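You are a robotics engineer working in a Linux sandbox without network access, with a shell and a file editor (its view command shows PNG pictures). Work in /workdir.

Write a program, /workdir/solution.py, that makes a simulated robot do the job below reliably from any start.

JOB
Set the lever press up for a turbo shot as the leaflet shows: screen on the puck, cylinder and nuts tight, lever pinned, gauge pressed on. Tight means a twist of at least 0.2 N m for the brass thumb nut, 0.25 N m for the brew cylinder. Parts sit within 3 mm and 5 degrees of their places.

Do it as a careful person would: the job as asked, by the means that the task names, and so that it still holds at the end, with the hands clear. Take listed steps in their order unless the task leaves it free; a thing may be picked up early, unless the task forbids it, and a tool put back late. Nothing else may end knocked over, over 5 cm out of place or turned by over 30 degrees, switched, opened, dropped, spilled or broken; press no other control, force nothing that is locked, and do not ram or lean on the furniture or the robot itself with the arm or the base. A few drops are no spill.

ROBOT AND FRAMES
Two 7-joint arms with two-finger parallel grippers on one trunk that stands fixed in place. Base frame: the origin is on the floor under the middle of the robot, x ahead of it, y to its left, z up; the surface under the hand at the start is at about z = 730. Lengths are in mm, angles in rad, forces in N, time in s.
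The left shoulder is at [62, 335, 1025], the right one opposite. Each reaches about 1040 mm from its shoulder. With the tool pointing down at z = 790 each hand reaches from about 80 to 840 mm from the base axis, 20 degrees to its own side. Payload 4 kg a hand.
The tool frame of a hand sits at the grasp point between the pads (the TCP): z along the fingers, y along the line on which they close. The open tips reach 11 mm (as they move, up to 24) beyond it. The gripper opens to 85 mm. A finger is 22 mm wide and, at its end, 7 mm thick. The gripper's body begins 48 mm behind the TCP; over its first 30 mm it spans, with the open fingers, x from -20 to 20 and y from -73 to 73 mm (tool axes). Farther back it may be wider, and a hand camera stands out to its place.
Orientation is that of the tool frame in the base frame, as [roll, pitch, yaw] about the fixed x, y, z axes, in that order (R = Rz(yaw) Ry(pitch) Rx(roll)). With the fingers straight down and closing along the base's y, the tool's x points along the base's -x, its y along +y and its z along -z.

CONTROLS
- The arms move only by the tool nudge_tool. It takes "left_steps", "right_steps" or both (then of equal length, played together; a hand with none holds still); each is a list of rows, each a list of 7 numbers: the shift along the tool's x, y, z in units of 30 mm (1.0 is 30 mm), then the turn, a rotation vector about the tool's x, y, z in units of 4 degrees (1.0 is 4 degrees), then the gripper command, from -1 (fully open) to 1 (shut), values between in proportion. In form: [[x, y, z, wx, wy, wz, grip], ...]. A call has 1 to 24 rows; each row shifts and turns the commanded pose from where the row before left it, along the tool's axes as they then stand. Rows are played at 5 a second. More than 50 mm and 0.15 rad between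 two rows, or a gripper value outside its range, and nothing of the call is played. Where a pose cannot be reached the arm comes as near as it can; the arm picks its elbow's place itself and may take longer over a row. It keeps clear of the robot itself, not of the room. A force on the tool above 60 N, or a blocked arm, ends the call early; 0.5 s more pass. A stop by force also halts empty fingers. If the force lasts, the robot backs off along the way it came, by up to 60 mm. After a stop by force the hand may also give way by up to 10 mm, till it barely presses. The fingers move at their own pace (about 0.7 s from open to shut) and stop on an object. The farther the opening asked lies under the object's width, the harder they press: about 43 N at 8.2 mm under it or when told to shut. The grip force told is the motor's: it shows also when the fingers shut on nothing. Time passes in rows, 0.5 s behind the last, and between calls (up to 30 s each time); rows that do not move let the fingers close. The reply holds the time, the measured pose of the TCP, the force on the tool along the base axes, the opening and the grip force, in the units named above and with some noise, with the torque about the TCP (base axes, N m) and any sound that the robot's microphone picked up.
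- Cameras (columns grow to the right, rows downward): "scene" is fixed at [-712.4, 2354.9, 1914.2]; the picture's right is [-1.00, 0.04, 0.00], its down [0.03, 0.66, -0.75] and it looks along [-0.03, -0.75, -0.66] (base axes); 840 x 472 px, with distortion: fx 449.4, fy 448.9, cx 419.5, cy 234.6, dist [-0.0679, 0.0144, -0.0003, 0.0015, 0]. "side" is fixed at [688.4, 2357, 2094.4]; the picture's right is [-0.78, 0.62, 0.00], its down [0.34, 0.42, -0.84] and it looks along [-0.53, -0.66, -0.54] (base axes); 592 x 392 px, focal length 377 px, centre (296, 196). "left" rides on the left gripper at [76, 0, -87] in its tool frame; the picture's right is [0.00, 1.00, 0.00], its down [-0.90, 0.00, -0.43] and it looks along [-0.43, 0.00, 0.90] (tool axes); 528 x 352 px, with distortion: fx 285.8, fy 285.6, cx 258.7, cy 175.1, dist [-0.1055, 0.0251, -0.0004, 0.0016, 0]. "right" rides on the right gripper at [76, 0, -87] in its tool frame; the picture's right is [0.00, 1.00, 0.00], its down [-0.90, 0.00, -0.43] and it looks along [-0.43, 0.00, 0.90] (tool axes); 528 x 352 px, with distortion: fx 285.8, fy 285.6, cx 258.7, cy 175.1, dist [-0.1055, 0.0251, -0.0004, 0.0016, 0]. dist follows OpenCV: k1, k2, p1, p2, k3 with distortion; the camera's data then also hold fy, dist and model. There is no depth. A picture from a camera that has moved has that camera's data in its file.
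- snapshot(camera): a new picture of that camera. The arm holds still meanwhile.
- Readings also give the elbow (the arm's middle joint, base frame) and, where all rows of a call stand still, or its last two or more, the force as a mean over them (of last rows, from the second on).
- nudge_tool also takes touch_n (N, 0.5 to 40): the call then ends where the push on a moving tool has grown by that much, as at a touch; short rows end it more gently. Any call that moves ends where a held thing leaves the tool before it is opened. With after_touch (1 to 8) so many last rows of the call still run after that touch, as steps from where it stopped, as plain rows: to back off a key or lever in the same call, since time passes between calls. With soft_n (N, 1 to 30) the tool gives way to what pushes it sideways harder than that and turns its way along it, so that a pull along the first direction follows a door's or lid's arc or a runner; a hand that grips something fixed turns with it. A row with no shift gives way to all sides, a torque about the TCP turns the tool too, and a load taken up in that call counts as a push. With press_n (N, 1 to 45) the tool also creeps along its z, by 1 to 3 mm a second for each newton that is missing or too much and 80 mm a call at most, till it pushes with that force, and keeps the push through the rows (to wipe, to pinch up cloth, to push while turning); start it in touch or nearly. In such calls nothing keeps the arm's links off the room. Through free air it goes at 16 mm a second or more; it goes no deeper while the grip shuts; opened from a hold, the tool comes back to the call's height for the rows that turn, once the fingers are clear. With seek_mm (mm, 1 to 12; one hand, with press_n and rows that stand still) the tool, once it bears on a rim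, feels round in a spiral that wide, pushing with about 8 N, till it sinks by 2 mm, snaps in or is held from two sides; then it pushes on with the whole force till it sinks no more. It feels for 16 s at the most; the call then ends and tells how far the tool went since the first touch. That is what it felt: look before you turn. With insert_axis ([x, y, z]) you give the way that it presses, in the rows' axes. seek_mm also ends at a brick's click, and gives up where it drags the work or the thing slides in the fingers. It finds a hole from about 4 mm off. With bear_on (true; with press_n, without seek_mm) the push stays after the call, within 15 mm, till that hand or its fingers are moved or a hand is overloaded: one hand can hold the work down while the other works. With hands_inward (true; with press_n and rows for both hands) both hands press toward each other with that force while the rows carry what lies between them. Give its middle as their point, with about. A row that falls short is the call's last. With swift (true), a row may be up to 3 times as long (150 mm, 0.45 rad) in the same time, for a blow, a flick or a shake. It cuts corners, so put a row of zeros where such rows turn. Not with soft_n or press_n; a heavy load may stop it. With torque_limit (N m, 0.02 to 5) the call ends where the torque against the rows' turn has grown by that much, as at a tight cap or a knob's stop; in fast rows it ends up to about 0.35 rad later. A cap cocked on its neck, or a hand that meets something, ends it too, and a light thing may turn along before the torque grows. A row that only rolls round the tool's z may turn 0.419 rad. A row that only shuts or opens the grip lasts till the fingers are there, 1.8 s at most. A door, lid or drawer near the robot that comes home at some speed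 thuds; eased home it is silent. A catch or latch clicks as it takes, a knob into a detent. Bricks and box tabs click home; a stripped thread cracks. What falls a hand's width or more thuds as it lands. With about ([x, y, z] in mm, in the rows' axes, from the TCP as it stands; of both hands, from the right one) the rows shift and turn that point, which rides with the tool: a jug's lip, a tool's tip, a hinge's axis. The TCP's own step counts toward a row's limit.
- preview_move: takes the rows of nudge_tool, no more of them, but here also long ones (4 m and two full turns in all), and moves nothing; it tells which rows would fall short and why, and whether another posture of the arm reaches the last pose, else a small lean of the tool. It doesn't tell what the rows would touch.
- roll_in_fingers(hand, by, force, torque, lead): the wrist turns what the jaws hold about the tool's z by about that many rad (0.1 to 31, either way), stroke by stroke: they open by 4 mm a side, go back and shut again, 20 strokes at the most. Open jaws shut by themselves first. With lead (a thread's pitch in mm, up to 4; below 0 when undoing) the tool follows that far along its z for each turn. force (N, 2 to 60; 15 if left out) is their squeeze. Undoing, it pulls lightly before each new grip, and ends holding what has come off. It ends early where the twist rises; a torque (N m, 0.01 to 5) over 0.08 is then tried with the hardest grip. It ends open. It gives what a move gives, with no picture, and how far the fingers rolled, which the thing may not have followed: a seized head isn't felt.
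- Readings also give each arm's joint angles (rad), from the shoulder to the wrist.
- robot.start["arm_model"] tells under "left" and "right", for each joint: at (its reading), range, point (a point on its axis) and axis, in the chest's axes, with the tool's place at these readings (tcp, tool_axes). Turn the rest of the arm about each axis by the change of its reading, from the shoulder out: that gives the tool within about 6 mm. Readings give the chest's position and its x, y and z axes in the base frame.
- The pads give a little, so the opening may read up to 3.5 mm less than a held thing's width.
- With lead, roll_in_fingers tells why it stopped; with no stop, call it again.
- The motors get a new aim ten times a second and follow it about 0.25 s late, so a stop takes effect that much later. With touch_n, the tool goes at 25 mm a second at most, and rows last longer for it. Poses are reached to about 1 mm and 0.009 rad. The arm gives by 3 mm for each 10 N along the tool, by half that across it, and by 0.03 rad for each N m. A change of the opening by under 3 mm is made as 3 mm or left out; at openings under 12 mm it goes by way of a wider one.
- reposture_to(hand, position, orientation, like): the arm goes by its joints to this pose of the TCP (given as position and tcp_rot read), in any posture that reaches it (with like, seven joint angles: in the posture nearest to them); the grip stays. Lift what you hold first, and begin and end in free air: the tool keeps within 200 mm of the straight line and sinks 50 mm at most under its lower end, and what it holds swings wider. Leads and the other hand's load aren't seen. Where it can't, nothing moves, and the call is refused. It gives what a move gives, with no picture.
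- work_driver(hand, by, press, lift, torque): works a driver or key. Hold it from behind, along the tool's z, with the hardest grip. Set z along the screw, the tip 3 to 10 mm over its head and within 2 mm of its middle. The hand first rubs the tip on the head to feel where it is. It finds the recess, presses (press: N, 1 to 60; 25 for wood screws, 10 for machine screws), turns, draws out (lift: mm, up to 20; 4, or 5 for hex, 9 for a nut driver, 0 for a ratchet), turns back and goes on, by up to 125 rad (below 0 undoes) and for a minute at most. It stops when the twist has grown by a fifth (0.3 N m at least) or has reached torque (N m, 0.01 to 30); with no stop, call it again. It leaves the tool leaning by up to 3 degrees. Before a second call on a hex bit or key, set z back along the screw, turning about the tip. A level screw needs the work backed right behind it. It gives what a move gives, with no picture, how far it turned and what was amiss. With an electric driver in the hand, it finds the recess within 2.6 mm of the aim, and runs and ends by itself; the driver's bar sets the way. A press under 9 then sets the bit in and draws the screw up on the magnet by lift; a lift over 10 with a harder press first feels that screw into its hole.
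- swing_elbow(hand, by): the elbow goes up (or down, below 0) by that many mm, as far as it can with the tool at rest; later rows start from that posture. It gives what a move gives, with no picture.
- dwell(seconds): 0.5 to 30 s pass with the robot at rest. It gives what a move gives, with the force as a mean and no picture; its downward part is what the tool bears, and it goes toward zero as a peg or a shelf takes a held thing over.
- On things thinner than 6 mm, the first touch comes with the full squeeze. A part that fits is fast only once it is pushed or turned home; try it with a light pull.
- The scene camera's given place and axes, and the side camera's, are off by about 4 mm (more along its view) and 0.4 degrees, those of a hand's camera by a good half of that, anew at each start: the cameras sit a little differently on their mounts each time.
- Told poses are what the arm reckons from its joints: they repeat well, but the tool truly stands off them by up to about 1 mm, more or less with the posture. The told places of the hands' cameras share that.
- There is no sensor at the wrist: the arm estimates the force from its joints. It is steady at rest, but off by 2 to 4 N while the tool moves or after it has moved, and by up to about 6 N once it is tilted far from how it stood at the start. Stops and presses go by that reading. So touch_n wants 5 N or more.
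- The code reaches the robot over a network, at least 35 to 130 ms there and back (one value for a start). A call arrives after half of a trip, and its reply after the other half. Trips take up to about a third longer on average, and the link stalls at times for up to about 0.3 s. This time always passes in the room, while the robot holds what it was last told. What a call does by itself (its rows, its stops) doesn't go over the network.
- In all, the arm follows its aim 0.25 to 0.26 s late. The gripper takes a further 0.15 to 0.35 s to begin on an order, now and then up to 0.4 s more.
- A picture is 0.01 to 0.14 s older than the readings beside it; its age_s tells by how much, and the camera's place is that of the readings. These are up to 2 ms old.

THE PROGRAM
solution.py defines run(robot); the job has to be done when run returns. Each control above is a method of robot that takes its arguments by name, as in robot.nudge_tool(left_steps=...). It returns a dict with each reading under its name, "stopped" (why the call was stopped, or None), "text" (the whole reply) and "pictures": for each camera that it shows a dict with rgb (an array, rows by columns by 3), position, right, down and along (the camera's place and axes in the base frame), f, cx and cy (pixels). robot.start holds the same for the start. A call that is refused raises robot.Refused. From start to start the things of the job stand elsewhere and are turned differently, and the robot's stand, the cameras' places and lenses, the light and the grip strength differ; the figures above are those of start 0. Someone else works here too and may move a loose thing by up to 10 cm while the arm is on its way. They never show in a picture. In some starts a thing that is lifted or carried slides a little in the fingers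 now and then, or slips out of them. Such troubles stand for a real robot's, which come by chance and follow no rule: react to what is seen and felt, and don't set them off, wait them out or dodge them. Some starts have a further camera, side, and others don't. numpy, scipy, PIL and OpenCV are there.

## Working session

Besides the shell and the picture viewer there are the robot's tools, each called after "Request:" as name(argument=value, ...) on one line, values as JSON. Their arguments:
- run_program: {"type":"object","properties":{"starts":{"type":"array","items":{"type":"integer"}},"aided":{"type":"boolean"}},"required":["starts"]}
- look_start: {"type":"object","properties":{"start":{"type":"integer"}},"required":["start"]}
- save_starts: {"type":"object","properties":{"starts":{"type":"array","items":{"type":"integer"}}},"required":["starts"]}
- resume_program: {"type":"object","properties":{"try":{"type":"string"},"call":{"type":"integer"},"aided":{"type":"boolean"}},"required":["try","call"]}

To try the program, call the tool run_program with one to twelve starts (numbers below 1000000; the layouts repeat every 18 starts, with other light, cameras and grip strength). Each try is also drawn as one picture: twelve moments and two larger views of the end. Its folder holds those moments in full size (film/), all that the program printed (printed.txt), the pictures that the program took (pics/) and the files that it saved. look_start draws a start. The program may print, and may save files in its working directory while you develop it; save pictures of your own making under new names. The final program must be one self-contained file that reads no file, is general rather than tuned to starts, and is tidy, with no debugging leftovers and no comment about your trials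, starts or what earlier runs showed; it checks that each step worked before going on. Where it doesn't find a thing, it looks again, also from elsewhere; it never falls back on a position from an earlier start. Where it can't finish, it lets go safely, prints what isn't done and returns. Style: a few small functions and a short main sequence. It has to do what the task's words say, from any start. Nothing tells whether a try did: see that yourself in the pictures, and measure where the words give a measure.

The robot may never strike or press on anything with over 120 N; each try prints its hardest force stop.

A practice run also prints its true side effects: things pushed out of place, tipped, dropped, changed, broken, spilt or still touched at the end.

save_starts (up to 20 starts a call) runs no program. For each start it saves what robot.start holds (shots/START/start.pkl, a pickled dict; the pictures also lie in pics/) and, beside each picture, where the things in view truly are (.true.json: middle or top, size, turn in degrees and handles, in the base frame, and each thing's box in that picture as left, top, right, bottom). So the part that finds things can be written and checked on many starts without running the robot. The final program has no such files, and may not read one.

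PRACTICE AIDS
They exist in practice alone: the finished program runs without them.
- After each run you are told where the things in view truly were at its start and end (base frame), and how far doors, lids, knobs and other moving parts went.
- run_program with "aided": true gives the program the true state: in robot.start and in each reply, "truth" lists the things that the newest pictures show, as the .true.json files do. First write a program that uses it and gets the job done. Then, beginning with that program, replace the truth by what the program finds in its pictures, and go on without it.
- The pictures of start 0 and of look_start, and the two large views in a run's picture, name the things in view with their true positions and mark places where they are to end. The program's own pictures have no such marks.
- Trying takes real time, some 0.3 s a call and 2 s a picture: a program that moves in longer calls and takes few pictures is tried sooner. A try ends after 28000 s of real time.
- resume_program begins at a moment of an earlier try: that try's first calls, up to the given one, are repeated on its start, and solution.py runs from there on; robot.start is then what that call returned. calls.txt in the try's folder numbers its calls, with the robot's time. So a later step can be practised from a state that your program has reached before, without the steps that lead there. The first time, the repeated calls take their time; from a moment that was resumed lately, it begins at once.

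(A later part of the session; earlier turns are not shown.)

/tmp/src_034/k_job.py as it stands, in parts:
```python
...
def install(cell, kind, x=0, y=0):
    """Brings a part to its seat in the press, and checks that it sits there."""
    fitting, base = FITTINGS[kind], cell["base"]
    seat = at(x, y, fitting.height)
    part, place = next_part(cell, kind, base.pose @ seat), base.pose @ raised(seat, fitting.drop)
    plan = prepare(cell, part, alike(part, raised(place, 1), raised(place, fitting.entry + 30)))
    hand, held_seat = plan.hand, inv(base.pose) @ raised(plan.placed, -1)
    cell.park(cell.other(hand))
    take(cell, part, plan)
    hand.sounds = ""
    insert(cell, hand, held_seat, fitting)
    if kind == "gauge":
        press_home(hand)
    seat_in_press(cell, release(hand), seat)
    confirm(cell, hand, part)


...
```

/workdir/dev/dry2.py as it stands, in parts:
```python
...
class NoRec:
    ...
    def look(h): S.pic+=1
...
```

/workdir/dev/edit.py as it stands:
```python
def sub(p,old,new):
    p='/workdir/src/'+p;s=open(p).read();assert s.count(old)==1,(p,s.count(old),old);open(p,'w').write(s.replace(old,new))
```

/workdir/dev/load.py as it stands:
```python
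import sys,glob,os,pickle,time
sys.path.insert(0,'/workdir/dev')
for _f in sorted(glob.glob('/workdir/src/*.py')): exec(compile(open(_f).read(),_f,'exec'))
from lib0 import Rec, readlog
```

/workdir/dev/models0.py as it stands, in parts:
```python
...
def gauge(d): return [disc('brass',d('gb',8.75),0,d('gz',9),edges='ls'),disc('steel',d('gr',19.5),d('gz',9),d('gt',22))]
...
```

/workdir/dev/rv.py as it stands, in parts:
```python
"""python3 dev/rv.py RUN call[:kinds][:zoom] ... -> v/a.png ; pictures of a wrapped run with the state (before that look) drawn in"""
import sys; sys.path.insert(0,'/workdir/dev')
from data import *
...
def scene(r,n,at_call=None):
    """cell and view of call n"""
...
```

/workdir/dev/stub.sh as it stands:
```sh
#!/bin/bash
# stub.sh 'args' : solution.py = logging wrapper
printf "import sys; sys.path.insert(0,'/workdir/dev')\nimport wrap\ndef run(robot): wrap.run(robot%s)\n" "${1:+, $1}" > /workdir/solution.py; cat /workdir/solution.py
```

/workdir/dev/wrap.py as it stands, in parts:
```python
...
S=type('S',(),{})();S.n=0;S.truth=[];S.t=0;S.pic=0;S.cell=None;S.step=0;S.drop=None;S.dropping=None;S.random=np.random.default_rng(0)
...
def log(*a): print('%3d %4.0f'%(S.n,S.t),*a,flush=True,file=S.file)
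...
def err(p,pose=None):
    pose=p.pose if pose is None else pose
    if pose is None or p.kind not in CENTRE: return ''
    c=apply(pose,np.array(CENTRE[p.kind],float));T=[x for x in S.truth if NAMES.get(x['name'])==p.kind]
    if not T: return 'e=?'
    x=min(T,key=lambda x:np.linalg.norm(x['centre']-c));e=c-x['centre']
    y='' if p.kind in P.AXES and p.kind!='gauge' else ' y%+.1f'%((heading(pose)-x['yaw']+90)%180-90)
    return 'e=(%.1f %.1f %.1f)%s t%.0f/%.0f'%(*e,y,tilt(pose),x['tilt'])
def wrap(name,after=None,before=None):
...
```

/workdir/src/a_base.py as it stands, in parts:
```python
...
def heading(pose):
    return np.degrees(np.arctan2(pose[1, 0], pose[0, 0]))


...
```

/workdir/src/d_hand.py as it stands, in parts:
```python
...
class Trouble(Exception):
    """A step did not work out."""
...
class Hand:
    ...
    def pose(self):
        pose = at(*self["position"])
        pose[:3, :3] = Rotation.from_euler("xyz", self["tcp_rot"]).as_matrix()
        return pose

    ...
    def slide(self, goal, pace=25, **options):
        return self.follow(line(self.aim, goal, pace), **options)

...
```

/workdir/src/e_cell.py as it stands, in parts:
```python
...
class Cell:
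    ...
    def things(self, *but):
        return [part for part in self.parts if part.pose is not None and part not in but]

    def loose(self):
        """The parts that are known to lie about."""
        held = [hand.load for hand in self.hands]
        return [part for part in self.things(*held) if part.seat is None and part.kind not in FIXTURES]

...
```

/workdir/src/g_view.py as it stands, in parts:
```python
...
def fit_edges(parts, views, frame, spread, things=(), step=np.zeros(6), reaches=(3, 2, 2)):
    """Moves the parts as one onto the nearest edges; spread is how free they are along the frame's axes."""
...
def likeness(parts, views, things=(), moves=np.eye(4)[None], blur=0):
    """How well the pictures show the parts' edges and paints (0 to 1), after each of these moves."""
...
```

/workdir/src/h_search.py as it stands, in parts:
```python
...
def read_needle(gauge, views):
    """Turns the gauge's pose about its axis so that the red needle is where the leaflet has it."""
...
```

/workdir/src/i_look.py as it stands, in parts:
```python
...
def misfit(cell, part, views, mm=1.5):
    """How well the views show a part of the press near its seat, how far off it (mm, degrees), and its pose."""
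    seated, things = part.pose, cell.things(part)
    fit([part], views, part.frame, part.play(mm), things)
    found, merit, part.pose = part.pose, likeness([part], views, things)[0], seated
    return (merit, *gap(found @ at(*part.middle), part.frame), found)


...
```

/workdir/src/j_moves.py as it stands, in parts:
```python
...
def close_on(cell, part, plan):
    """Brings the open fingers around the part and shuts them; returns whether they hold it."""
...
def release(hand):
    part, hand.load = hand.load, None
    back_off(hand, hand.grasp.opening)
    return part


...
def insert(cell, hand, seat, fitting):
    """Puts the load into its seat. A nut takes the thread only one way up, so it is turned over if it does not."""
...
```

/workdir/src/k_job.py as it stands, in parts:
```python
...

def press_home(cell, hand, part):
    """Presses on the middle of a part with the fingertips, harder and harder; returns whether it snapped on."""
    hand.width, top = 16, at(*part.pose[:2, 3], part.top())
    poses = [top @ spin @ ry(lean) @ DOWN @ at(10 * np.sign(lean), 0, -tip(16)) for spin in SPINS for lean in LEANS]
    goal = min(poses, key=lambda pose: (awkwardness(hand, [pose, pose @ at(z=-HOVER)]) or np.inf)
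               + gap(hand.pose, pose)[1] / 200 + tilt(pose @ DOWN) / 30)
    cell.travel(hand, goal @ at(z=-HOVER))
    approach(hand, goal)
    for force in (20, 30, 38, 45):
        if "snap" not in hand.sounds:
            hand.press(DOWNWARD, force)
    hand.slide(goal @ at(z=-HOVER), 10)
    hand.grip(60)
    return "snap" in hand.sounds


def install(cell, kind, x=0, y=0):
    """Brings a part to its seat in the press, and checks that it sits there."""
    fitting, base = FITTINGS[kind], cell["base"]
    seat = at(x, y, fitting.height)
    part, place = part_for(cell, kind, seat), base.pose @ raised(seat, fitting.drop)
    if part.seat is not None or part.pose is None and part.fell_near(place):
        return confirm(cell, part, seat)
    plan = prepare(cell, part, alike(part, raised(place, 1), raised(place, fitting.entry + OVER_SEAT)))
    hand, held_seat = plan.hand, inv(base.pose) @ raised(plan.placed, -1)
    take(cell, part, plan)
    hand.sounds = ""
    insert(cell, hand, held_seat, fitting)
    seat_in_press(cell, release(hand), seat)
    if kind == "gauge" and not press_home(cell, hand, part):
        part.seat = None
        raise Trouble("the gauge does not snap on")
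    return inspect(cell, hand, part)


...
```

Request:
run_program(starts=[117,93,106,82,97,104,78,73], aided=true)

```text
start 117: the program ran to its end; ended at 1257 s after 530 calls; force stops 0; side effects: none; picture: runs/049_start117/film.png
truly, at the start (base frame, mm): press base middle [545.0, 57.0, 822.0], turned -88.0 degrees; slim scale middle [414.0, 235.0, 747.0], turned -65.0 degrees; shot glass middle [448.0, 363.0, 771.0], turned 149.0 degrees; walnut pillar middle [635.0, 436.0, 795.0], turned -88.0 degrees; walnut pillar middle [638.0, 374.0, 795.0], turned -88.0 degrees; red press bridge middle [549.0, 337.0, 805.0], turned -88.0 degrees; press portafilter middle [477.0, -120.0, 762.0], turned -88.0 degrees; tamped basket middle [414.0, -231.0, 752.0], turned 172.0 degrees; small puck screen middle [441.0, -309.0, 753.0], turned -88.0 degrees; press piston middle [520.0, -347.0, 783.0], turned 172.0 degrees; press lever middle [712.0, -122.0, 741.0], turned -88.0 degrees; hinge pin middle [443.0, 136.0, 748.0], turned 33.0 degrees; brass thumb nut middle [450.0, 439.0, 747.0], turned 80.0 degrees; brass thumb nut middle [382.0, 141.0, 747.0], turned -115.0 degrees; brew cylinder middle [538.0, -215.0, 768.0], turned -88.0 degrees; pressure gauge middle [661.0, -370.0, 742.0], turned 86.0 degrees
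truly, at the end (base frame, mm): press base middle [546.0, 57.0, 822.0], turned -88.0 degrees; slim scale middle [541.0, 58.0, 771.0], turned -87.0 degrees; shot glass middle [554.0, 58.0, 810.0], turned 137.0 degrees; walnut pillar middle [557.0, -42.0, 819.0], turned -146.0 degrees; walnut pillar middle [551.0, 157.0, 819.0], turned -146.0 degrees; red press bridge middle [554.0, 58.0, 931.0], turned -88.0 degrees; press portafilter middle [499.0, 56.0, 886.0], turned -89.0 degrees; tamped basket middle [554.0, 58.0, 898.0], turned -155.0 degrees; press piston middle [553.0, 57.0, 956.0], turned -156.0 degrees; press lever middle [555.0, 12.0, 979.0], turned -89.0 degrees; hinge pin middle [547.0, 112.0, 981.0], turned -89.0 degrees; brass thumb nut middle [557.0, -42.0, 893.0], turned 4.0 degrees; brass thumb nut middle [550.0, 158.0, 893.0], turned -157.0 degrees; brew cylinder middle [553.0, 57.0, 929.0], turned -64.0 degrees; pressure gauge middle [553.0, 57.0, 1002.0], turned -89.0 degrees; red towel middle [495.0, 650.0, 749.0], its own corners [[516.0, 672.0, 731.0], [559.0, 550.0, 732.0], [518.0, 543.0, 731.0], [395.0, 710.0, 731.0]], 32% lying open

start 93: the program ran to its end; ended at 1089 s after 500 calls; force stops 0; side effects: none; picture: runs/049_start93/film.png
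truly, at the start (base frame, mm): press base middle [462.0, -79.0, 822.0], turned -91.0 degrees; slim scale middle [303.0, 53.0, 747.0], turned -15.0 degrees; shot glass middle [328.0, 240.0, 771.0], turned 13.0 degrees; walnut pillar middle [570.0, 295.0, 795.0], turned -91.0 degrees; walnut pillar middle [569.0, 233.0, 795.0], turned -91.0 degrees; red press bridge middle [440.0, 212.0, 801.0], turned 82.0 degrees; press portafilter middle [386.0, -253.0, 762.0], turned -91.0 degrees; tamped basket middle [342.0, -348.0, 752.0], turned -91.0 degrees; small puck screen middle [341.0, -440.0, 753.0], turned -91.0 degrees; press piston middle [467.0, -451.0, 783.0], turned 105.0 degrees; press lever middle [641.0, -312.0, 742.0], turned -76.0 degrees; brass thumb nut middle [541.0, 145.0, 747.0], turned 44.0 degrees; brass thumb nut middle [572.0, 67.0, 747.0], turned 118.0 degrees; brew cylinder middle [464.0, -353.0, 768.0], turned -99.0 degrees; pressure gauge middle [528.0, -490.0, 751.0], turned -4.0 degrees; press leaflet middle [755.0, 154.0, 863.0], turned -83.0 degrees
truly, at the end (base frame, mm): press base middle [463.0, -79.0, 822.0], turned -91.0 degrees; slim scale middle [459.0, -79.0, 771.0], turned -92.0 degrees; shot glass middle [471.0, -80.0, 810.0], turned -24.0 degrees; walnut pillar middle [470.0, -179.0, 819.0], turned -136.0 degrees; walnut pillar middle [472.0, 21.0, 819.0], turned -77.0 degrees; red press bridge middle [471.0, -79.0, 931.0], turned -91.0 degrees; press portafilter middle [417.0, -77.0, 886.0], turned -92.0 degrees; tamped basket middle [471.0, -80.0, 898.0], turned -48.0 degrees; press piston middle [472.0, -79.0, 956.0], turned 155.0 degrees; press lever middle [470.0, -124.0, 979.0], turned -91.0 degrees; hinge pin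 middle [467.0, -25.0, 981.0], turned -91.0 degrees; brass thumb nut middle [469.0, -179.0, 893.0], turned -3.0 degrees; brass thumb nut middle [472.0, 21.0, 893.0], turned 118.0 degrees; brew cylinder middle [471.0, -80.0, 929.0], turned -64.0 degrees; pressure gauge middle [472.0, -79.0, 1002.0], turned -90.0 degrees; red towel middle [395.0, 500.0, 749.0], its own corners [[416.0, 522.0, 731.0], [459.0, 400.0, 732.0], [418.0, 393.0, 731.0], [295.0, 560.0, 731.0]], 32% lying open

start 106: the program ran to its end; ended at 1067 s after 472 calls; force stops 0; side effects: none; picture: runs/049_start106/film.png
truly, at the start (base frame, mm): press base middle [600.0, 2.0, 822.0], turned -91.0 degrees; slim scale middle [447.0, 107.0, 747.0], turned 17.0 degrees; shot glass middle [450.0, 293.0, 771.0], turned 179.0 degrees; walnut pillar middle [708.0, 376.0, 795.0], turned -91.0 degrees; walnut pillar middle [707.0, 314.0, 795.0], turned -91.0 degrees; red press bridge middle [617.0, 282.0, 805.0], turned -91.0 degrees; press portafilter middle [524.0, -172.0, 762.0], turned -91.0 degrees; tamped basket middle [480.0, -267.0, 752.0], turned -91.0 degrees; small puck screen middle [479.0, -358.0, 753.0], turned -91.0 degrees; press piston middle [570.0, -412.0, 783.0], turned 99.0 degrees; press lever middle [733.0, -235.0, 751.0], turned 156.0 degrees; hinge pin middle [433.0, -65.0, 748.0], turned 47.0 degrees; brass thumb nut middle [511.0, 401.0, 747.0], turned -176.0 degrees; brass thumb nut middle [500.0, -28.0, 747.0], turned 10.0 degrees; brew cylinder middle [580.0, -270.0, 768.0], turned -91.0 degrees; pressure gauge middle [665.0, -326.0, 751.0], turned 27.0 degrees
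truly, at the end (base frame, mm): press base middle [600.0, 2.0, 822.0], turned -91.0 degrees; slim scale middle [596.0, 2.0, 771.0], turned -89.0 degrees; shot glass middle [607.0, 3.0, 810.0], turned 149.0 degrees; walnut pillar middle [607.0, -97.0, 819.0], turned -122.0 degrees; walnut pillar middle [610.0, 103.0, 819.0], turned -62.0 degrees; red press bridge middle [608.0, 3.0, 931.0], turned -91.0 degrees; press portafilter middle [555.0, 4.0, 886.0], turned -91.0 degrees; tamped basket middle [609.0, 3.0, 898.0], turned -64.0 degrees; press piston middle [609.0, 3.0, 956.0], turned 112.0 degrees; press lever middle [608.0, -42.0, 979.0], turned -91.0 degrees; hinge pin middle [604.0, 57.0, 981.0], turned -93.0 degrees; brass thumb nut middle [607.0, -98.0, 893.0], turned -129.0 degrees; brass thumb nut middle [610.0, 102.0, 893.0], turned 83.0 degrees; brew cylinder middle [609.0, 3.0, 929.0], turned -53.0 degrees; pressure gauge middle [609.0, 3.0, 1002.0], turned -92.0 degrees; red towel middle [545.0, 600.0, 749.0], its own corners [[566.0, 622.0, 731.0], [609.0, 500.0, 732.0], [568.0, 493.0, 731.0], [445.0, 660.0, 731.0]], 32% lying open

start 82: the program ran to its end; ended at 1130 s after 490 calls; force stops 0; side effects: none; picture: runs/049_start82/film.png
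truly, at the start (base frame, mm): press base middle [506.0, 60.0, 822.0], turned 17.0 degrees; slim scale middle [362.0, 219.0, 747.0], turned -89.0 degrees; shot glass middle [316.0, 299.0, 771.0], turned -144.0 degrees; walnut pillar middle [559.0, 412.0, 795.0], turned -89.0 degrees; walnut pillar middle [560.0, 350.0, 795.0], turned -89.0 degrees; red press bridge middle [471.0, 316.0, 805.0], turned -89.0 degrees; press portafilter middle [390.0, -140.0, 762.0], turned -89.0 degrees; tamped basket middle [333.0, -232.0, 752.0], turned 148.0 degrees; small puck screen middle [350.0, -328.0, 753.0], turned -89.0 degrees; press piston middle [478.0, -337.0, 783.0], turned 130.0 degrees; press lever middle [575.0, -177.0, 759.0], turned -89.0 degrees; hinge pin middle [323.0, 86.0, 748.0], turned -16.0 degrees; brass thumb nut middle [559.0, 453.0, 747.0], turned -15.0 degrees; brass thumb nut middle [567.0, 220.0, 747.0], turned -89.0 degrees; brew cylinder middle [502.0, -245.0, 768.0], turned 134.0 degrees; pressure gauge middle [612.0, -328.0, 751.0], turned 135.0 degrees
truly, at the end (base frame, mm): press base middle [506.0, 60.0, 822.0], turned 17.0 degrees; slim scale middle [506.0, 55.0, 771.0], turned 17.0 degrees; shot glass middle [506.0, 65.0, 810.0], turned -172.0 degrees; walnut pillar middle [599.0, 98.0, 819.0], turned -131.0 degrees; walnut pillar middle [409.0, 37.0, 819.0], turned -177.0 degrees; red press bridge middle [503.0, 67.0, 931.0], turned 17.0 degrees; press portafilter middle [519.0, 15.0, 886.0], turned 16.0 degrees; tamped basket middle [503.0, 68.0, 898.0], turned -177.0 degrees; press piston middle [504.0, 67.0, 956.0], turned 177.0 degrees; press lever middle [547.0, 79.0, 979.0], turned 17.0 degrees; hinge pin middle [453.0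, 46.0, 981.0], turned 17.0 degrees; brew cylinder middle [503.0, 67.0, 929.0], turned 156.0 degrees; pressure gauge middle [504.0, 67.0, 1002.0], turned 17.0 degrees; red towel middle [395.0, 650.0, 749.0], its own corners [[416.0, 672.0, 731.0], [459.0, 550.0, 732.0], [418.0, 543.0, 731.0], [295.0, 710.0, 731.0]], 32% lying open; cream tray middle [660.0, 670.0, 745.0], turned 0.0 degrees

start 97: the program ran to its end; ended at 1248 s after 529 calls; force stops 0; side effects: none; picture: runs/049_start97/film.png
truly, at the start (base frame, mm): press base middle [509.0, 7.0, 822.0], turned -91.0 degrees; slim scale middle [654.0, 25.0, 747.0], turned -172.0 degrees; shot glass middle [354.0, 241.0, 771.0], turned 2.0 degrees; walnut pillar middle [617.0, 380.0, 795.0], turned -91.0 degrees; walnut pillar middle [616.0, 318.0, 795.0], turned -91.0 degrees; red press bridge middle [506.0, 321.0, 803.0], turned 75.0 degrees; press portafilter middle [432.0, -167.0, 762.0], turned -91.0 degrees; tamped basket middle [371.0, -260.0, 752.0], turned -169.0 degrees; small puck screen middle [386.0, -353.0, 753.0], turned -91.0 degrees; press piston middle [475.0, -491.0, 748.0], turned -167.0 degrees; press lever middle [615.0, -209.0, 759.0], turned -91.0 degrees; hinge pin middle [361.0, 57.0, 748.0], turned 59.0 degrees; brass thumb nut middle [405.0, 364.0, 747.0], turned 67.0 degrees; brass thumb nut middle [549.0, 166.0, 747.0], turned 150.0 degrees; brew cylinder middle [556.0, -263.0, 768.0], turned -179.0 degrees; pressure gauge middle [574.0, -409.0, 751.0], turned 162.0 degrees
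truly, at the end (base frame, mm): press base middle [510.0, 7.0, 822.0], turned -91.0 degrees; slim scale middle [506.0, 7.0, 771.0], turned -92.0 degrees; shot glass middle [518.0, 7.0, 810.0], turned -12.0 degrees; walnut pillar middle [516.0, -93.0, 819.0], turned -137.0 degrees; walnut pillar middle [520.0, 107.0, 819.0], turned -85.0 degrees; red press bridge middle [518.0, 7.0, 931.0], turned -91.0 degrees; press portafilter middle [464.0, 8.0, 886.0], turned -91.0 degrees; press piston middle [518.0, 8.0, 956.0], turned -16.0 degrees; press lever middle [518.0, -38.0, 979.0], turned -91.0 degrees; hinge pin middle [515.0, 61.0, 981.0], turned -91.0 degrees; brass thumb nut middle [516.0, -93.0, 893.0], turned 5.0 degrees; brass thumb nut middle [519.0, 107.0, 893.0], turned 58.0 degrees; brew cylinder middle [518.0, 8.0, 929.0], turned -157.0 degrees; pressure gauge middle [518.0, 8.0, 1002.0], turned -91.0 degrees; red towel middle [445.0, 600.0, 749.0], its own corners [[466.0, 623.0, 731.0], [509.0, 500.0, 732.0], [468.0, 493.0, 731.0], [345.0, 660.0, 731.0]], 32% lying open

start 104: the program ran to its end; ended at 1119 s after 493 calls; force stops 0; side effects: none; picture: runs/049_start104/film.png
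truly, at the start (base frame, mm): press base middle [520.0, -91.0, 822.0], turned -91.0 degrees; slim scale middle [395.0, 0.0, 747.0], turned -160.0 degrees; shot glass middle [443.0, 206.0, 771.0], turned -57.0 degrees; walnut pillar middle [632.0, 281.0, 795.0], turned -91.0 degrees; walnut pillar middle [631.0, 219.0, 795.0], turned -91.0 degrees; red press bridge middle [540.0, 188.0, 805.0], turned -91.0 degrees; press portafilter middle [442.0, -265.0, 762.0], turned -91.0 degrees; tamped basket middle [369.0, -355.0, 752.0], turned -79.0 degrees; small puck screen middle [395.0, -451.0, 753.0], turned -91.0 degrees; press piston middle [497.0, -504.0, 783.0], turned 143.0 degrees; press lever middle [695.0, -373.0, 747.0], turned 176.0 degrees; hinge pin middle [698.0, -143.0, 738.0], turned -176.0 degrees; brass thumb nut middle [557.0, 336.0, 743.0], turned 143.0 degrees; brass thumb nut middle [630.0, 42.0, 747.0], turned -30.0 degrees; brew cylinder middle [497.0, -363.0, 768.0], turned -91.0 degrees; pressure gauge middle [596.0, -493.0, 751.0], turned -174.0 degrees
truly, at the end (base frame, mm): press base middle [521.0, -91.0, 822.0], turned -92.0 degrees; slim scale middle [516.0, -90.0, 771.0], turned -92.0 degrees; shot glass middle [529.0, -91.0, 810.0], turned -88.0 degrees; walnut pillar middle [526.0, -190.0, 819.0], turned -138.0 degrees; walnut pillar middle [532.0, 10.0, 819.0], turned -78.0 degrees; red press bridge middle [529.0, -90.0, 931.0], turned -92.0 degrees; press portafilter middle [475.0, -89.0, 886.0], turned -91.0 degrees; press piston middle [528.0, -90.0, 956.0], turned -174.0 degrees; press lever middle [527.0, -136.0, 979.0], turned -93.0 degrees; hinge pin middle [526.0, -36.0, 981.0], turned 87.0 degrees; brass thumb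 nut middle [532.0, 9.0, 893.0], turned -79.0 degrees; brew cylinder middle [529.0, -91.0, 929.0], turned -56.0 degrees; pressure gauge middle [528.0, -90.0, 1002.0], turned -99.0 degrees; red towel middle [445.0, 500.0, 749.0], its own corners [[466.0, 523.0, 731.0], [509.0, 400.0, 732.0], [468.0, 393.0, 731.0], [345.0, 560.0, 731.0]], 32% lying open

start 78: the program ran to its end; ended at 1094 s after 480 calls; force stops 0; side effects: none; picture: runs/049_start78/film.png
truly, at the start (base frame, mm): press base middle [442.0, -2.0, 822.0], turned -88.0 degrees; slim scale middle [302.0, 142.0, 747.0], turned 175.0 degrees; shot glass middle [312.0, 374.0, 771.0], turned 129.0 degrees; walnut pillar middle [530.0, 377.0, 795.0], turned -88.0 degrees; walnut pillar middle [532.0, 315.0, 795.0], turned -88.0 degrees; red press bridge middle [444.0, 278.0, 805.0], turned -88.0 degrees; press portafilter middle [375.0, -180.0, 762.0], turned -88.0 degrees; tamped basket middle [326.0, -286.0, 752.0], turned -124.0 degrees; small puck screen middle [340.0, -368.0, 753.0], turned -88.0 degrees; press piston middle [481.0, -362.0, 783.0], turned 153.0 degrees; press lever middle [561.0, -211.0, 759.0], turned -88.0 degrees; hinge pin middle [602.0, 63.0, 738.0], turned 23.0 degrees; brass thumb nut middle [593.0, 219.0, 742.0], turned 10.0 degrees; brass thumb nut middle [555.0, 161.0, 747.0], turned -144.0 degrees; brew cylinder middle [467.0, -258.0, 768.0], turned -87.0 degrees; pressure gauge middle [585.0, -397.0, 751.0], turned -123.0 degrees
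truly, at the end (base frame, mm): press base middle [442.0, -1.0, 822.0], turned -88.0 degrees; slim scale middle [438.0, -1.0, 771.0], turned -88.0 degrees; shot glass middle [451.0, 1.0, 810.0], turned 72.0 degrees; walnut pillar middle [454.0, -101.0, 819.0], turned -133.0 degrees; walnut pillar middle [447.0, 99.0, 819.0], turned -71.0 degrees; red press bridge middle [450.0, -1.0, 931.0], turned -88.0 degrees; press portafilter middle [396.0, -2.0, 886.0], turned -89.0 degrees; tamped basket middle [450.0, -1.0, 898.0], turned -129.0 degrees; press piston middle [450.0, -1.0, 956.0], turned -159.0 degrees; press lever middle [451.0, -46.0, 979.0], turned -89.0 degrees; hinge pin middle [444.0, 53.0, 981.0], turned -89.0 degrees; brass thumb nut middle [454.0, -101.0, 893.0], turned -51.0 degrees; brass thumb nut middle [447.0, 99.0, 893.0], turned 160.0 degrees; brew cylinder middle [450.0, -1.0, 929.0], turned -63.0 degrees; pressure gauge middle [450.0, -1.0, 1002.0], turned -88.0 degrees; red towel middle [395.0, 600.0, 749.0], its own corners [[416.0, 623.0, 731.0], [459.0, 500.0, 732.0], [418.0, 493.0, 731.0], [295.0, 660.0, 731.0]], 32% lying open

start 73: the program ran to its end; ended at 1118 s after 497 calls; force stops 0; side effects: none; picture: runs/049_start73/film.png
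truly, at the start (base frame, mm): press base middle [462.0, 5.0, 822.0], turned -90.0 degrees; slim scale middle [365.0, 190.0, 747.0], turned -90.0 degrees; shot glass middle [314.0, 276.0, 771.0], turned 57.0 degrees; walnut pillar middle [565.0, 380.0, 795.0], turned -90.0 degrees; walnut pillar middle [565.0, 318.0, 795.0], turned -90.0 degrees; red press bridge middle [475.0, 285.0, 805.0], turned -90.0 degrees; press portafilter middle [388.0, -170.0, 762.0], turned -90.0 degrees; tamped basket middle [345.0, -265.0, 752.0], turned -90.0 degrees; small puck screen middle [345.0, -357.0, 753.0], turned -90.0 degrees; press piston middle [352.0, -439.0, 777.0], turned 70.0 degrees; press lever middle [572.0, -209.0, 759.0], turned -90.0 degrees; hinge pin middle [295.0, 43.0, 748.0], turned -21.0 degrees; brass thumb nut middle [491.0, 432.0, 744.0], turned -145.0 degrees; brass thumb nut middle [585.0, 9.0, 747.0], turned -103.0 degrees; brew cylinder middle [503.0, -289.0, 768.0], turned -176.0 degrees; pressure gauge middle [548.0, -425.0, 746.0], turned -170.0 degrees
truly, at the end (base frame, mm): press base middle [462.0, 5.0, 822.0], turned -90.0 degrees; slim scale middle [458.0, 4.0, 771.0], turned -90.0 degrees; shot glass middle [470.0, 5.0, 810.0], turned 44.0 degrees; walnut pillar middle [469.0, -95.0, 819.0], turned -135.0 degrees; walnut pillar middle [469.0, 105.0, 819.0], turned -76.0 degrees; red press bridge middle [469.0, 4.0, 931.0], turned -90.0 degrees; press portafilter middle [415.0, 3.0, 886.0], turned -90.0 degrees; tamped basket middle [469.0, 4.0, 898.0], turned -62.0 degrees; press piston middle [470.0, 3.0, 956.0], turned 167.0 degrees; press lever middle [470.0, -41.0, 979.0], turned -90.0 degrees; hinge pin middle [465.0, 58.0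, 981.0], turned -90.0 degrees; brass thumb nut middle [470.0, 105.0, 893.0], turned -82.0 degrees; brew cylinder middle [469.0, 3.0, 929.0], turned -140.0 degrees; pressure gauge middle [470.0, 3.0, 1002.0], turned -91.0 degrees; red towel middle [395.0, 600.0, 749.0], its own corners [[416.0, 623.0, 731.0], [459.0, 500.0, 732.0], [418.0, 493.0, 731.0], [295.0, 660.0, 731.0]], 32% lying open; cream tray middle [660.0, 620.0, 745.0], turned 0.0 degrees
```

```bash
cd /workdir
for r in runs/049_*; do echo "$r: $(grep -c Trouble $r/log.txt) troubles"; grep -E "Trouble|Not done" $r/log.txt | cut -c1-120; done; awk '/===== 18/,0' runs/049_start104/log.txt | cut -c1-150
```

```text
runs/049_start104: 1 troubles
Trouble: the piston is not as it was thought to lie.
runs/049_start106: 0 troubles
runs/049_start117: 2 troubles
Trouble: the piston is not as it was thought to lie.
Trouble: there is no room to grip the lever.
runs/049_start73: 1 troubles
Trouble: there is no room to grip the pin.
runs/049_start78: 0 troubles
runs/049_start82: 2 troubles
Trouble: the fingers missed the basket.
Trouble: the screen is not as it was thought to lie.
runs/049_start93: 0 troubles
runs/049_start97: 2 troubles
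Trouble: the bridge slipped out of the fingers.
Trouble: the piston is not as it was thought to lie.
470 1074 ===== 18 install gauge pics 92 cpu 129
471 1078 plan gauge right cost 0.29 lean 0 cpu 0.1
475 1084 examine gauge m=0.59 d=0.9/5.0 e=(-0.2 -1.1 1.3) y+1.9 t6/0
479 1092 took w=40.5
481 1097 load m=0.45 d= [-0.1 -0.1 -0.2] [ 0.  -0.2 -2. ] e=(0.6 0.7 1.1) y+4.5 t0/6
481 1097 press True m=0.52 d= [-1.2  1.3  0. ] 0.4 piston e=(-0.1 0.2 0.0) t0/0 cpu 0.7
483 1102 advance left=1.8 xyz [ 1.2 -0.5  1.8] F [ 2. -1.  2.]
489 1112    HEARD snap
489 1112 push 20 {} moved [ 0.  -0.1 -1.1]
492 1115 press True m=0.57 d= [ 0.5 -0.7  0. ] -0.3 base e=(-1.1 0.8 -0.5) y+0.3 t0/0 cpu 0.7
492 1115 misfit gauge 0.5mm 1.2deg m=0.65 [ 0.3  0.2 -0.4] seat e=(0.4 -0.5 1.5) y+7.3 t0/0
492 1115 ===== 19 recover pics 96 cpu 132
```

```bash
cd /workdir; for r in 104 117 97; do grep -B3 -A4 "piston is not" runs/049_start$r/log.txt | cut -c1-170; echo; done; grep -B3 -A12 "missed the basket" runs/049_start82/log.txt | cut -c1-170;  grep -B2 -A4 "screen is not" runs/049_start82/log.txt | cut -c1-170; grep -h "examine piston" runs/04[49]*/log.txt | cut -c1-90; for r in runs/049_*; do awk '/===== 17/,/===== 18/' $r/log.txt | grep -A4 "press True.*bridge" | grep advance | head -3 | cut -c1-50 | tr '\n' '|'; echo; done
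```

```text
367  852 misfit cylinder 0.5mm 0.5deg m=0.64 [-0.4  0.2 -0.2] seat e=(0.1 0.2 -0.5) t0/0
367  852 ===== 16 install piston pics 66 cpu 102
368  857 plan piston right cost 0.03 lean 0 cpu 0.0
Trouble: the piston is not as it was thought to lie.
380  871 find 1s missing [] [('piston', 496, -503, 782, 0)] true [[(497, -504, 783, 0)]]
387  883 study piston [ 496. -503.  782.] True m=0.62 [ 497. -504.  783.] e=(-0.4 0.2 0.2) t0/0 true [(497, -504, 783, 0)] cpu 10
387  883 plan piston right cost 0.02 lean 0 cpu 11.7
391  898 examine piston m=0.61 d=0.1/0.0 e=(-0.3 0.2 0.3) t0/0

376  857 misfit cylinder 1.2mm 1.6deg m=0.59 [-0.5 -0.3 -1.1] seat e=(0.7 1.0 -0.5) t0/0
376  857 ===== 16 install piston pics 63 cpu 92
378  864 plan piston left cost 1.69 lean 30 cpu 0.2
Trouble: the piston is not as it was thought to lie.
392  889 find 2s missing [] [('piston', 520, -347, 783, 0)] true [[(520, -347, 783, 0)]]
399  904 study piston [ 520. -347.  783.] True m=0.67 [ 520. -347.  782.] e=(0.3 0.4 -0.6) t0/0 true [(520, -347, 783, 0)] cpu 10
399  904 plan piston left cost 1.69 lean 30 cpu 11.9
403  921 examine piston m=0.56 d=0.8/0.0 e=(0.2 -0.1 -0.0) t0/0

406  956 misfit cylinder 1.1mm 1.0deg m=0.61 [ 0.1 -0.7 -0.8] seat e=(-0.2 0.5 -0.5) t0/0
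406  956 ===== 16 install piston pics 73 cpu 137
408  966 plan piston right cost 4.19 lean 60 cpu 0.2
Trouble: the piston is not as it was thought to lie.
420  986 find 4s missing [] [('piston', 475, -490, 748, 98)] true [[(475, -491, 748, 98)]]
427 1001 study piston [ 475. -490.  748.] True m=0.54 [ 475. -491.  748.] e=(0.3 -0.2 -0.3) t98/98 true [(475, -491, 748, 98)] cpu 7
427 1001 plan piston right cost 4.19 lean 60 cpu 11.4
431 1016 examine piston m=0.47 d=0.8/0.1 e=(1.0 0.2 -0.3) t98/98

276  668 ===== 12 install basket pics 49 cpu 75
277  673 plan basket left cost 0.02 lean 0 cpu 0.1
281  681 examine basket m=0.70 d=0.8/0.0 e=(0.7 -0.1 -0.2) t0/0
Trouble: the fingers missed the basket.
294  706 find 1s missing [] [('basket', 431, -227, 752, 0)] true [[(430, -227, 752, 0)]]
302  720 study basket [ 431. -227.  752.] True m=0.73 [ 431. -226.  752.] e=(0.5 0.6 -0.2) t0/0 true [(430, -227, 752, 0)] cpu 8
302  720 plan basket right cost 0.02 lean 0 cpu 8.7
306  734 examine basket m=0.68 d=0.2/0.0 e=(0.6 0.7 -0.2) t0/0
310  741 took w=59.5
312  747 load m=0.40 d= [-0.2 -0.  -0.1] [ 0.  -0.7 -0. ] e=(0.1 0.5 0.5) t0/0
312  747 press True m=0.52 d= [0.  0.3 0. ] -0.1 portafilter e=(0.4 0.2 -0.5) y+0.3 t0/0 cpu 0.5
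314  753 advance left=1.0 xyz [0.1 0.4 1. ] F [-1.  0.  0.]
317  756 press True m=0.55 d= [0.4 0.2 0. ] 0.2 base e=(0.3 -0.1 -0.5) y+0.5 t0/0 cpu 0.6
317  756 misfit basket 1.5mm 0.4deg m=0.69 [0.1 1.  1.1] seat e=(0.8 0.0 -0.2) t0/0
317  756 ===== 13 install screen pics 61 cpu 87
318  762 plan screen right cost 0.62 lean 0 cpu 0.4
317  756 ===== 13 install screen pics 61 cpu 87
318  762 plan screen right cost 0.62 lean 0 cpu 0.4
Trouble: the screen is not as it was thought to lie.
330  780 find 1s missing [] [('screen', 351, -328, 752, 0)] true [[(350, -328, 753, 0)]]
338  801 study screen [ 351. -328.  752.] True m=0.59 [ 350. -328.  753.] e=(0.5 -0.2 -0.1) t0/0 true [(350, -328, 753, 0)] cpu 4
338  801 plan screen right cost 0.62 lean 0 cpu 5.6
342  810 examine screen m=0.51 d=0.4/0.0 e=(0.1 -0.0 0.1) t0/0
390  871 examine piston m=0.65 d=0.4/0.0 e=(-0.5 0.5 0.0) t0/0
454 1023 examine piston m=0.64 d=0.8/0.0 e=(-0.2 0.7 -0.6) t0/0
375  880 examine piston m=0.63 d=0.7/0.0 e=(0.2 0.7 0.0) t0/0
506 1137 examine piston m=0.49 d=0.3/0.2 e=(0.2 0.1 -0.3) t98/98
370  830 examine piston m=0.69 d=2.1/0.0 e=(0.8 2.0 -0.8) t0/0
428  980 examine piston m=0.65 d=1.6/0.0 e=(-0.0 0.2 0.0) t0/0
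388  912 examine piston m=0.63 d=1.8/0.0 e=(-0.4 -0.2 -0.8) t0/0
359  853 examine piston m=0.66 d=1.3/0.0 e=(-0.6 -0.0 0.0) t0/0
391  898 examine piston m=0.61 d=0.1/0.0 e=(-0.3 0.2 0.3) t0/0
372  842 examine piston m=0.68 d=0.8/0.0 e=(-0.8 0.2 -0.8) t0/0
403  921 examine piston m=0.56 d=0.8/0.0 e=(0.2 -0.1 -0.0) t0/0
376  852 examine piston m=0.61 d=1.4/0.9 e=(-0.0 -0.1 0.7) t19/18
386  880 examine piston m=0.61 d=0.5/0.0 e=(0.2 0.3 0.0) t0/0
397  928 examine piston m=0.61 d=0.4/0.0 e=(0.3 0.2 0.0) t0/0
404  867 examine piston m=0.66 d=0.1/0.0 e=(-0.5 -0.2 0.0) t0/0
431 1016 examine piston m=0.47 d=0.8/0.1 e=(1.0 0.2 -0.3) t98/98
444 1010 advance left=0.4 xyz [0.4 0.7 0.4] F [-1.|446 1014 advance left=0.3 xyz [-0.5 -0.2  0.7] F [|462 1045 advance left=6.5 xyz [-6.5  0.1 -0.3] F [|
423  970 advance left=0.0 xyz [-0.3 -0.5  0. ] F [|425  973 advance left=0.1 xyz [-0.4 -0.   0. ] F [|436  999 advance left=-1.1 xyz [1.1 0.  0.3] F [-3|
479 1132 advance left=0.9 xyz [0.2 0.4 0.9] F [-1.|481 1135 advance left=0.1 xyz [-0.3 -0.1 -0.1] F [|492 1168 advance left=0.0 xyz [-0.   0.6 -0.4] F [|
451 1025 advance left=0.5 xyz [ 0.3 -0.2  0.5] F [|453 1028 advance left=0.5 xyz [-0.4 -0.5  0.3] F [|464 1051 advance left=23.7 xyz [-23.7  -0.7  -1. ]|
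435  990 advance left=0.8 xyz [ 0.4 -0.4  0.8] F [|437  993 advance left=0.3 xyz [-0.4 -0.3 -0.6] F [|446 1015 advance left=23.8 xyz [-23.8  -0.7   0.5]|
447 1040 advance left=0.5 xyz [-0.7 -0.1  0.5] F [|449 1044 advance left=0.3 xyz [ 0.5 -0.6  0.6] F [|459 1067 advance left=0.1 xyz [-0.1 -0.1 -0.8] F [|
455  982 advance left=0.3 xyz [-0.1  0.2  0.3] F [|457  985 advance left=-0.5 xyz [-0.1  0.5  0.3] F |467 1006 advance left=26.6 xyz [-26.6   0.6  -0.1]|
482 1138 advance left=0.5 xyz [0.1 0.6 0.5] F [1. |484 1141 advance left=-0.2 xyz [0.2 0.2 0.5] F [ 1|495 1166 advance left=25.7 xyz [-25.6   0.8  -0. ]|
```

```bash
cd /workdir; cat > /tmp/g.py <<'E'
import sys,re; sys.path.insert(0,'/workdir/dev')
from rv import *
import load,wrap
for d in sorted(glob.glob('/workdir/runs/04[49]_start*/log.txt')):
    r=d.split('/')[3];t=open(d).read()
    if '===== 18' not in t: continue
    t=t[t.index('===== 18'):]
    for l in t.split('\n'):
        if ' load ' in l:
            n=int(l.split()[0]);c,v=scene(r,n);p=c['gauge'];h=v.hand
            if h.load is not p: continue
            wrap.S.truth=v.truth;T=c.things(p);held=p.pose
            pads=h.pose@at(z=tip(h.grasp.width)-6)
            fit_edges([p],[v],pads,[0.6,0.3,0.4,0.4,0.7,0.5],T);m0=likeness([p],[v],T)[0];read_needle(p,[v]);a=wrap.err(p)
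            p.pose=held;fit([p],[v],pads,[3,0.4,4,0.6,5,0.8],T);m1=likeness([p],[v],T)[0];read_needle(p,[v])
            print(r[9:],'%.2f'%m0,a,'| %.2f'%m1,wrap.err(p))
E
ulimit -v 3000000; timeout 400 python3 /tmp/g.py
```

```text
179 0.54 e=(0.7 -0.5 0.6) y+2.5 t1/5 | 0.60 e=(0.1 -0.3 0.7) y+1.5 t4/5
65 0.53 e=(0.2 -0.2 0.5) y-0.8 t0/0 | 0.53 e=(0.1 -0.1 0.6) y-0.8 t1/0
79 0.58 e=(0.6 1.1 1.1) y-1.1 t0/0 | 0.60 e=(0.5 1.0 0.9) y-0.1 t1/0
83 0.57 e=(-1.0 -0.5 2.2) y+0.5 t0/0 | 0.59 e=(-0.8 -0.6 1.6) y+0.5 t0/0
86 0.55 e=(-0.6 0.4 0.2) y+0.0 t0/0 | 0.58 e=(0.2 0.6 1.1) y+0.0 t1/0
99 0.53 e=(-0.7 0.8 0.2) y-1.8 t0/5 | 0.56 e=(-0.6 1.1 1.0) y+0.2 t3/5
104 0.45 e=(0.6 0.7 1.1) y+4.5 t0/6 | 0.47 e=(0.7 0.7 1.5) y+4.5 t3/6
106 0.60 e=(-0.5 -0.2 0.3) y+0.5 t0/0 | 0.59 e=(-0.2 -0.2 1.3) y-0.5 t3/0
117 0.55 e=(-0.6 0.1 0.8) y-1.0 t0/6 | 0.63 e=(-0.5 -0.0 1.1) y-1.0 t6/6
73 0.59 e=(-0.0 -0.1 0.5) y+0.6 t0/2 | 0.61 e=(0.3 -0.2 1.6) y+1.5 t0/2
78 0.63 e=(0.5 0.3 0.8) y+0.6 t0/0 | 0.63 e=(1.0 0.5 1.5) y+1.6 t1/0
82 0.59 e=(-0.6 0.1 0.8) y+1.0 t0/0 | 0.61 e=(-0.4 -0.4 1.4) y+0.0 t1/0
93 0.61 e=(0.3 0.5 0.8) y-1.0 t0/0 | 0.61 e=(0.0 0.5 0.3) y-1.0 t2/0
97 0.25 e=(0.4 0.6 4.2) y-4.3 t1/0 | 0.56 e=(0.5 0.7 0.5) y-0.3 t2/0
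```

```bash
cd /workdir; cat > /tmp/e.py <<'E'
import sys; sys.path.insert(0,'/workdir/dev')
from edit import sub
sub('k_job.py','''def press_home(cell, hand, part):''','''def turn_needle(cell, hand, gauge):
    """Turns the gauge, which still stands loose on the stem, till its needle points as in the leaflet."""
    seated = gauge.pose
    for _ in range(2):
        views = [look(hand)]
        gauge.pose = misfit(cell, gauge, views)[3]
        read_needle(gauge, views)
        off, gauge.pose = heading(inv(seated) @ gauge.pose), seated
        if not 2 < abs(off) < 30 or not close_on(cell, gauge, Plan(0, hand, hand.grasp, seated, seated)):
            break
        hand.slide(seated @ rz(-off) @ inv(seated) @ hand.aim)
        release(hand).pose = seated


def press_home(cell, hand, part):''')
sub('k_job.py','''    if kind == "gauge" and not press_home(cell, hand, part):
        part.seat = None
        raise Trouble("the gauge does not snap on")
''','''    if kind == "gauge":
        fix_gauge(cell, hand, part)
''')
sub('k_job.py','''def install(cell, kind, x=0, y=0):''','''def fix_gauge(cell, hand, gauge):
    """Sets the needle and presses the gauge on; until it has snapped on, it counts as loose."""
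    seat, gauge.seat = gauge.seat, None
    turn_needle(cell, hand, gauge)
    if not press_home(cell, hand, gauge):
        raise Trouble("the gauge does not snap on")
    gauge.seat = seat


def install(cell, kind, x=0, y=0):''')
E
python3 /tmp/e.py; cat >> dev/wrap.py <<'E'
wrap('read_needle',lambda r,b,g,views:S.step>18 and log('needle',err(g)))
E
bash dev/stub.sh 'resume=("049_start104",18)'
```

```text
import sys; sys.path.insert(0,'/workdir/dev')
import wrap
def run(robot): wrap.run(robot, resume=("049_start104",18))
```

Request:
resume_program(try="049_start104", call=470, aided=true)

```text
start 104: the program ran to its end; ended at 1145 s after 32 calls; force stops 0; side effects: none; picture: runs/050_start104/film.png
truly, at the start (base frame, mm): press base middle [520.0, -91.0, 822.0], turned -91.0 degrees; slim scale middle [395.0, 0.0, 747.0], turned -160.0 degrees; shot glass middle [443.0, 206.0, 771.0], turned -57.0 degrees; walnut pillar middle [632.0, 281.0, 795.0], turned -91.0 degrees; walnut pillar middle [631.0, 219.0, 795.0], turned -91.0 degrees; red press bridge middle [540.0, 188.0, 805.0], turned -91.0 degrees; press portafilter middle [442.0, -265.0, 762.0], turned -91.0 degrees; tamped basket middle [369.0, -355.0, 752.0], turned -79.0 degrees; small puck screen middle [395.0, -451.0, 753.0], turned -91.0 degrees; press piston middle [497.0, -504.0, 783.0], turned 143.0 degrees; press lever middle [695.0, -373.0, 747.0], turned 176.0 degrees; hinge pin middle [698.0, -143.0, 738.0], turned -176.0 degrees; brass thumb nut middle [557.0, 336.0, 743.0], turned 143.0 degrees; brass thumb nut middle [630.0, 42.0, 747.0], turned -30.0 degrees; brew cylinder middle [497.0, -363.0, 768.0], turned -91.0 degrees; pressure gauge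 middle [596.0, -493.0, 751.0], turned -174.0 degrees
truly, at the end (base frame, mm): press base middle [521.0, -91.0, 822.0], turned -92.0 degrees; slim scale middle [516.0, -90.0, 771.0], turned -92.0 degrees; shot glass middle [529.0, -91.0, 810.0], turned -88.0 degrees; walnut pillar middle [526.0, -190.0, 819.0], turned -138.0 degrees; walnut pillar middle [532.0, 10.0, 819.0], turned -78.0 degrees; red press bridge middle [529.0, -90.0, 931.0], turned -92.0 degrees; press portafilter middle [475.0, -89.0, 886.0], turned -91.0 degrees; press piston middle [528.0, -90.0, 956.0], turned -172.0 degrees; press lever middle [523.0, -135.0, 979.0], turned -95.0 degrees; hinge pin middle [526.0, -36.0, 981.0], turned 85.0 degrees; brass thumb nut middle [526.0, -191.0, 893.0], turned 92.0 degrees; brass thumb nut middle [532.0, 9.0, 893.0], turned -79.0 degrees; brew cylinder middle [529.0, -91.0, 929.0], turned -56.0 degrees; pressure gauge middle [528.0, -90.0, 1002.0], turned -92.0 degrees; red towel middle [445.0, 500.0, 749.0], its own corners [[466.0, 523.0, 731.0], [509.0, 400.0, 732.0], [468.0, 393.0, 731.0], [345.0, 560.0, 731.0]], 32% lying open
```

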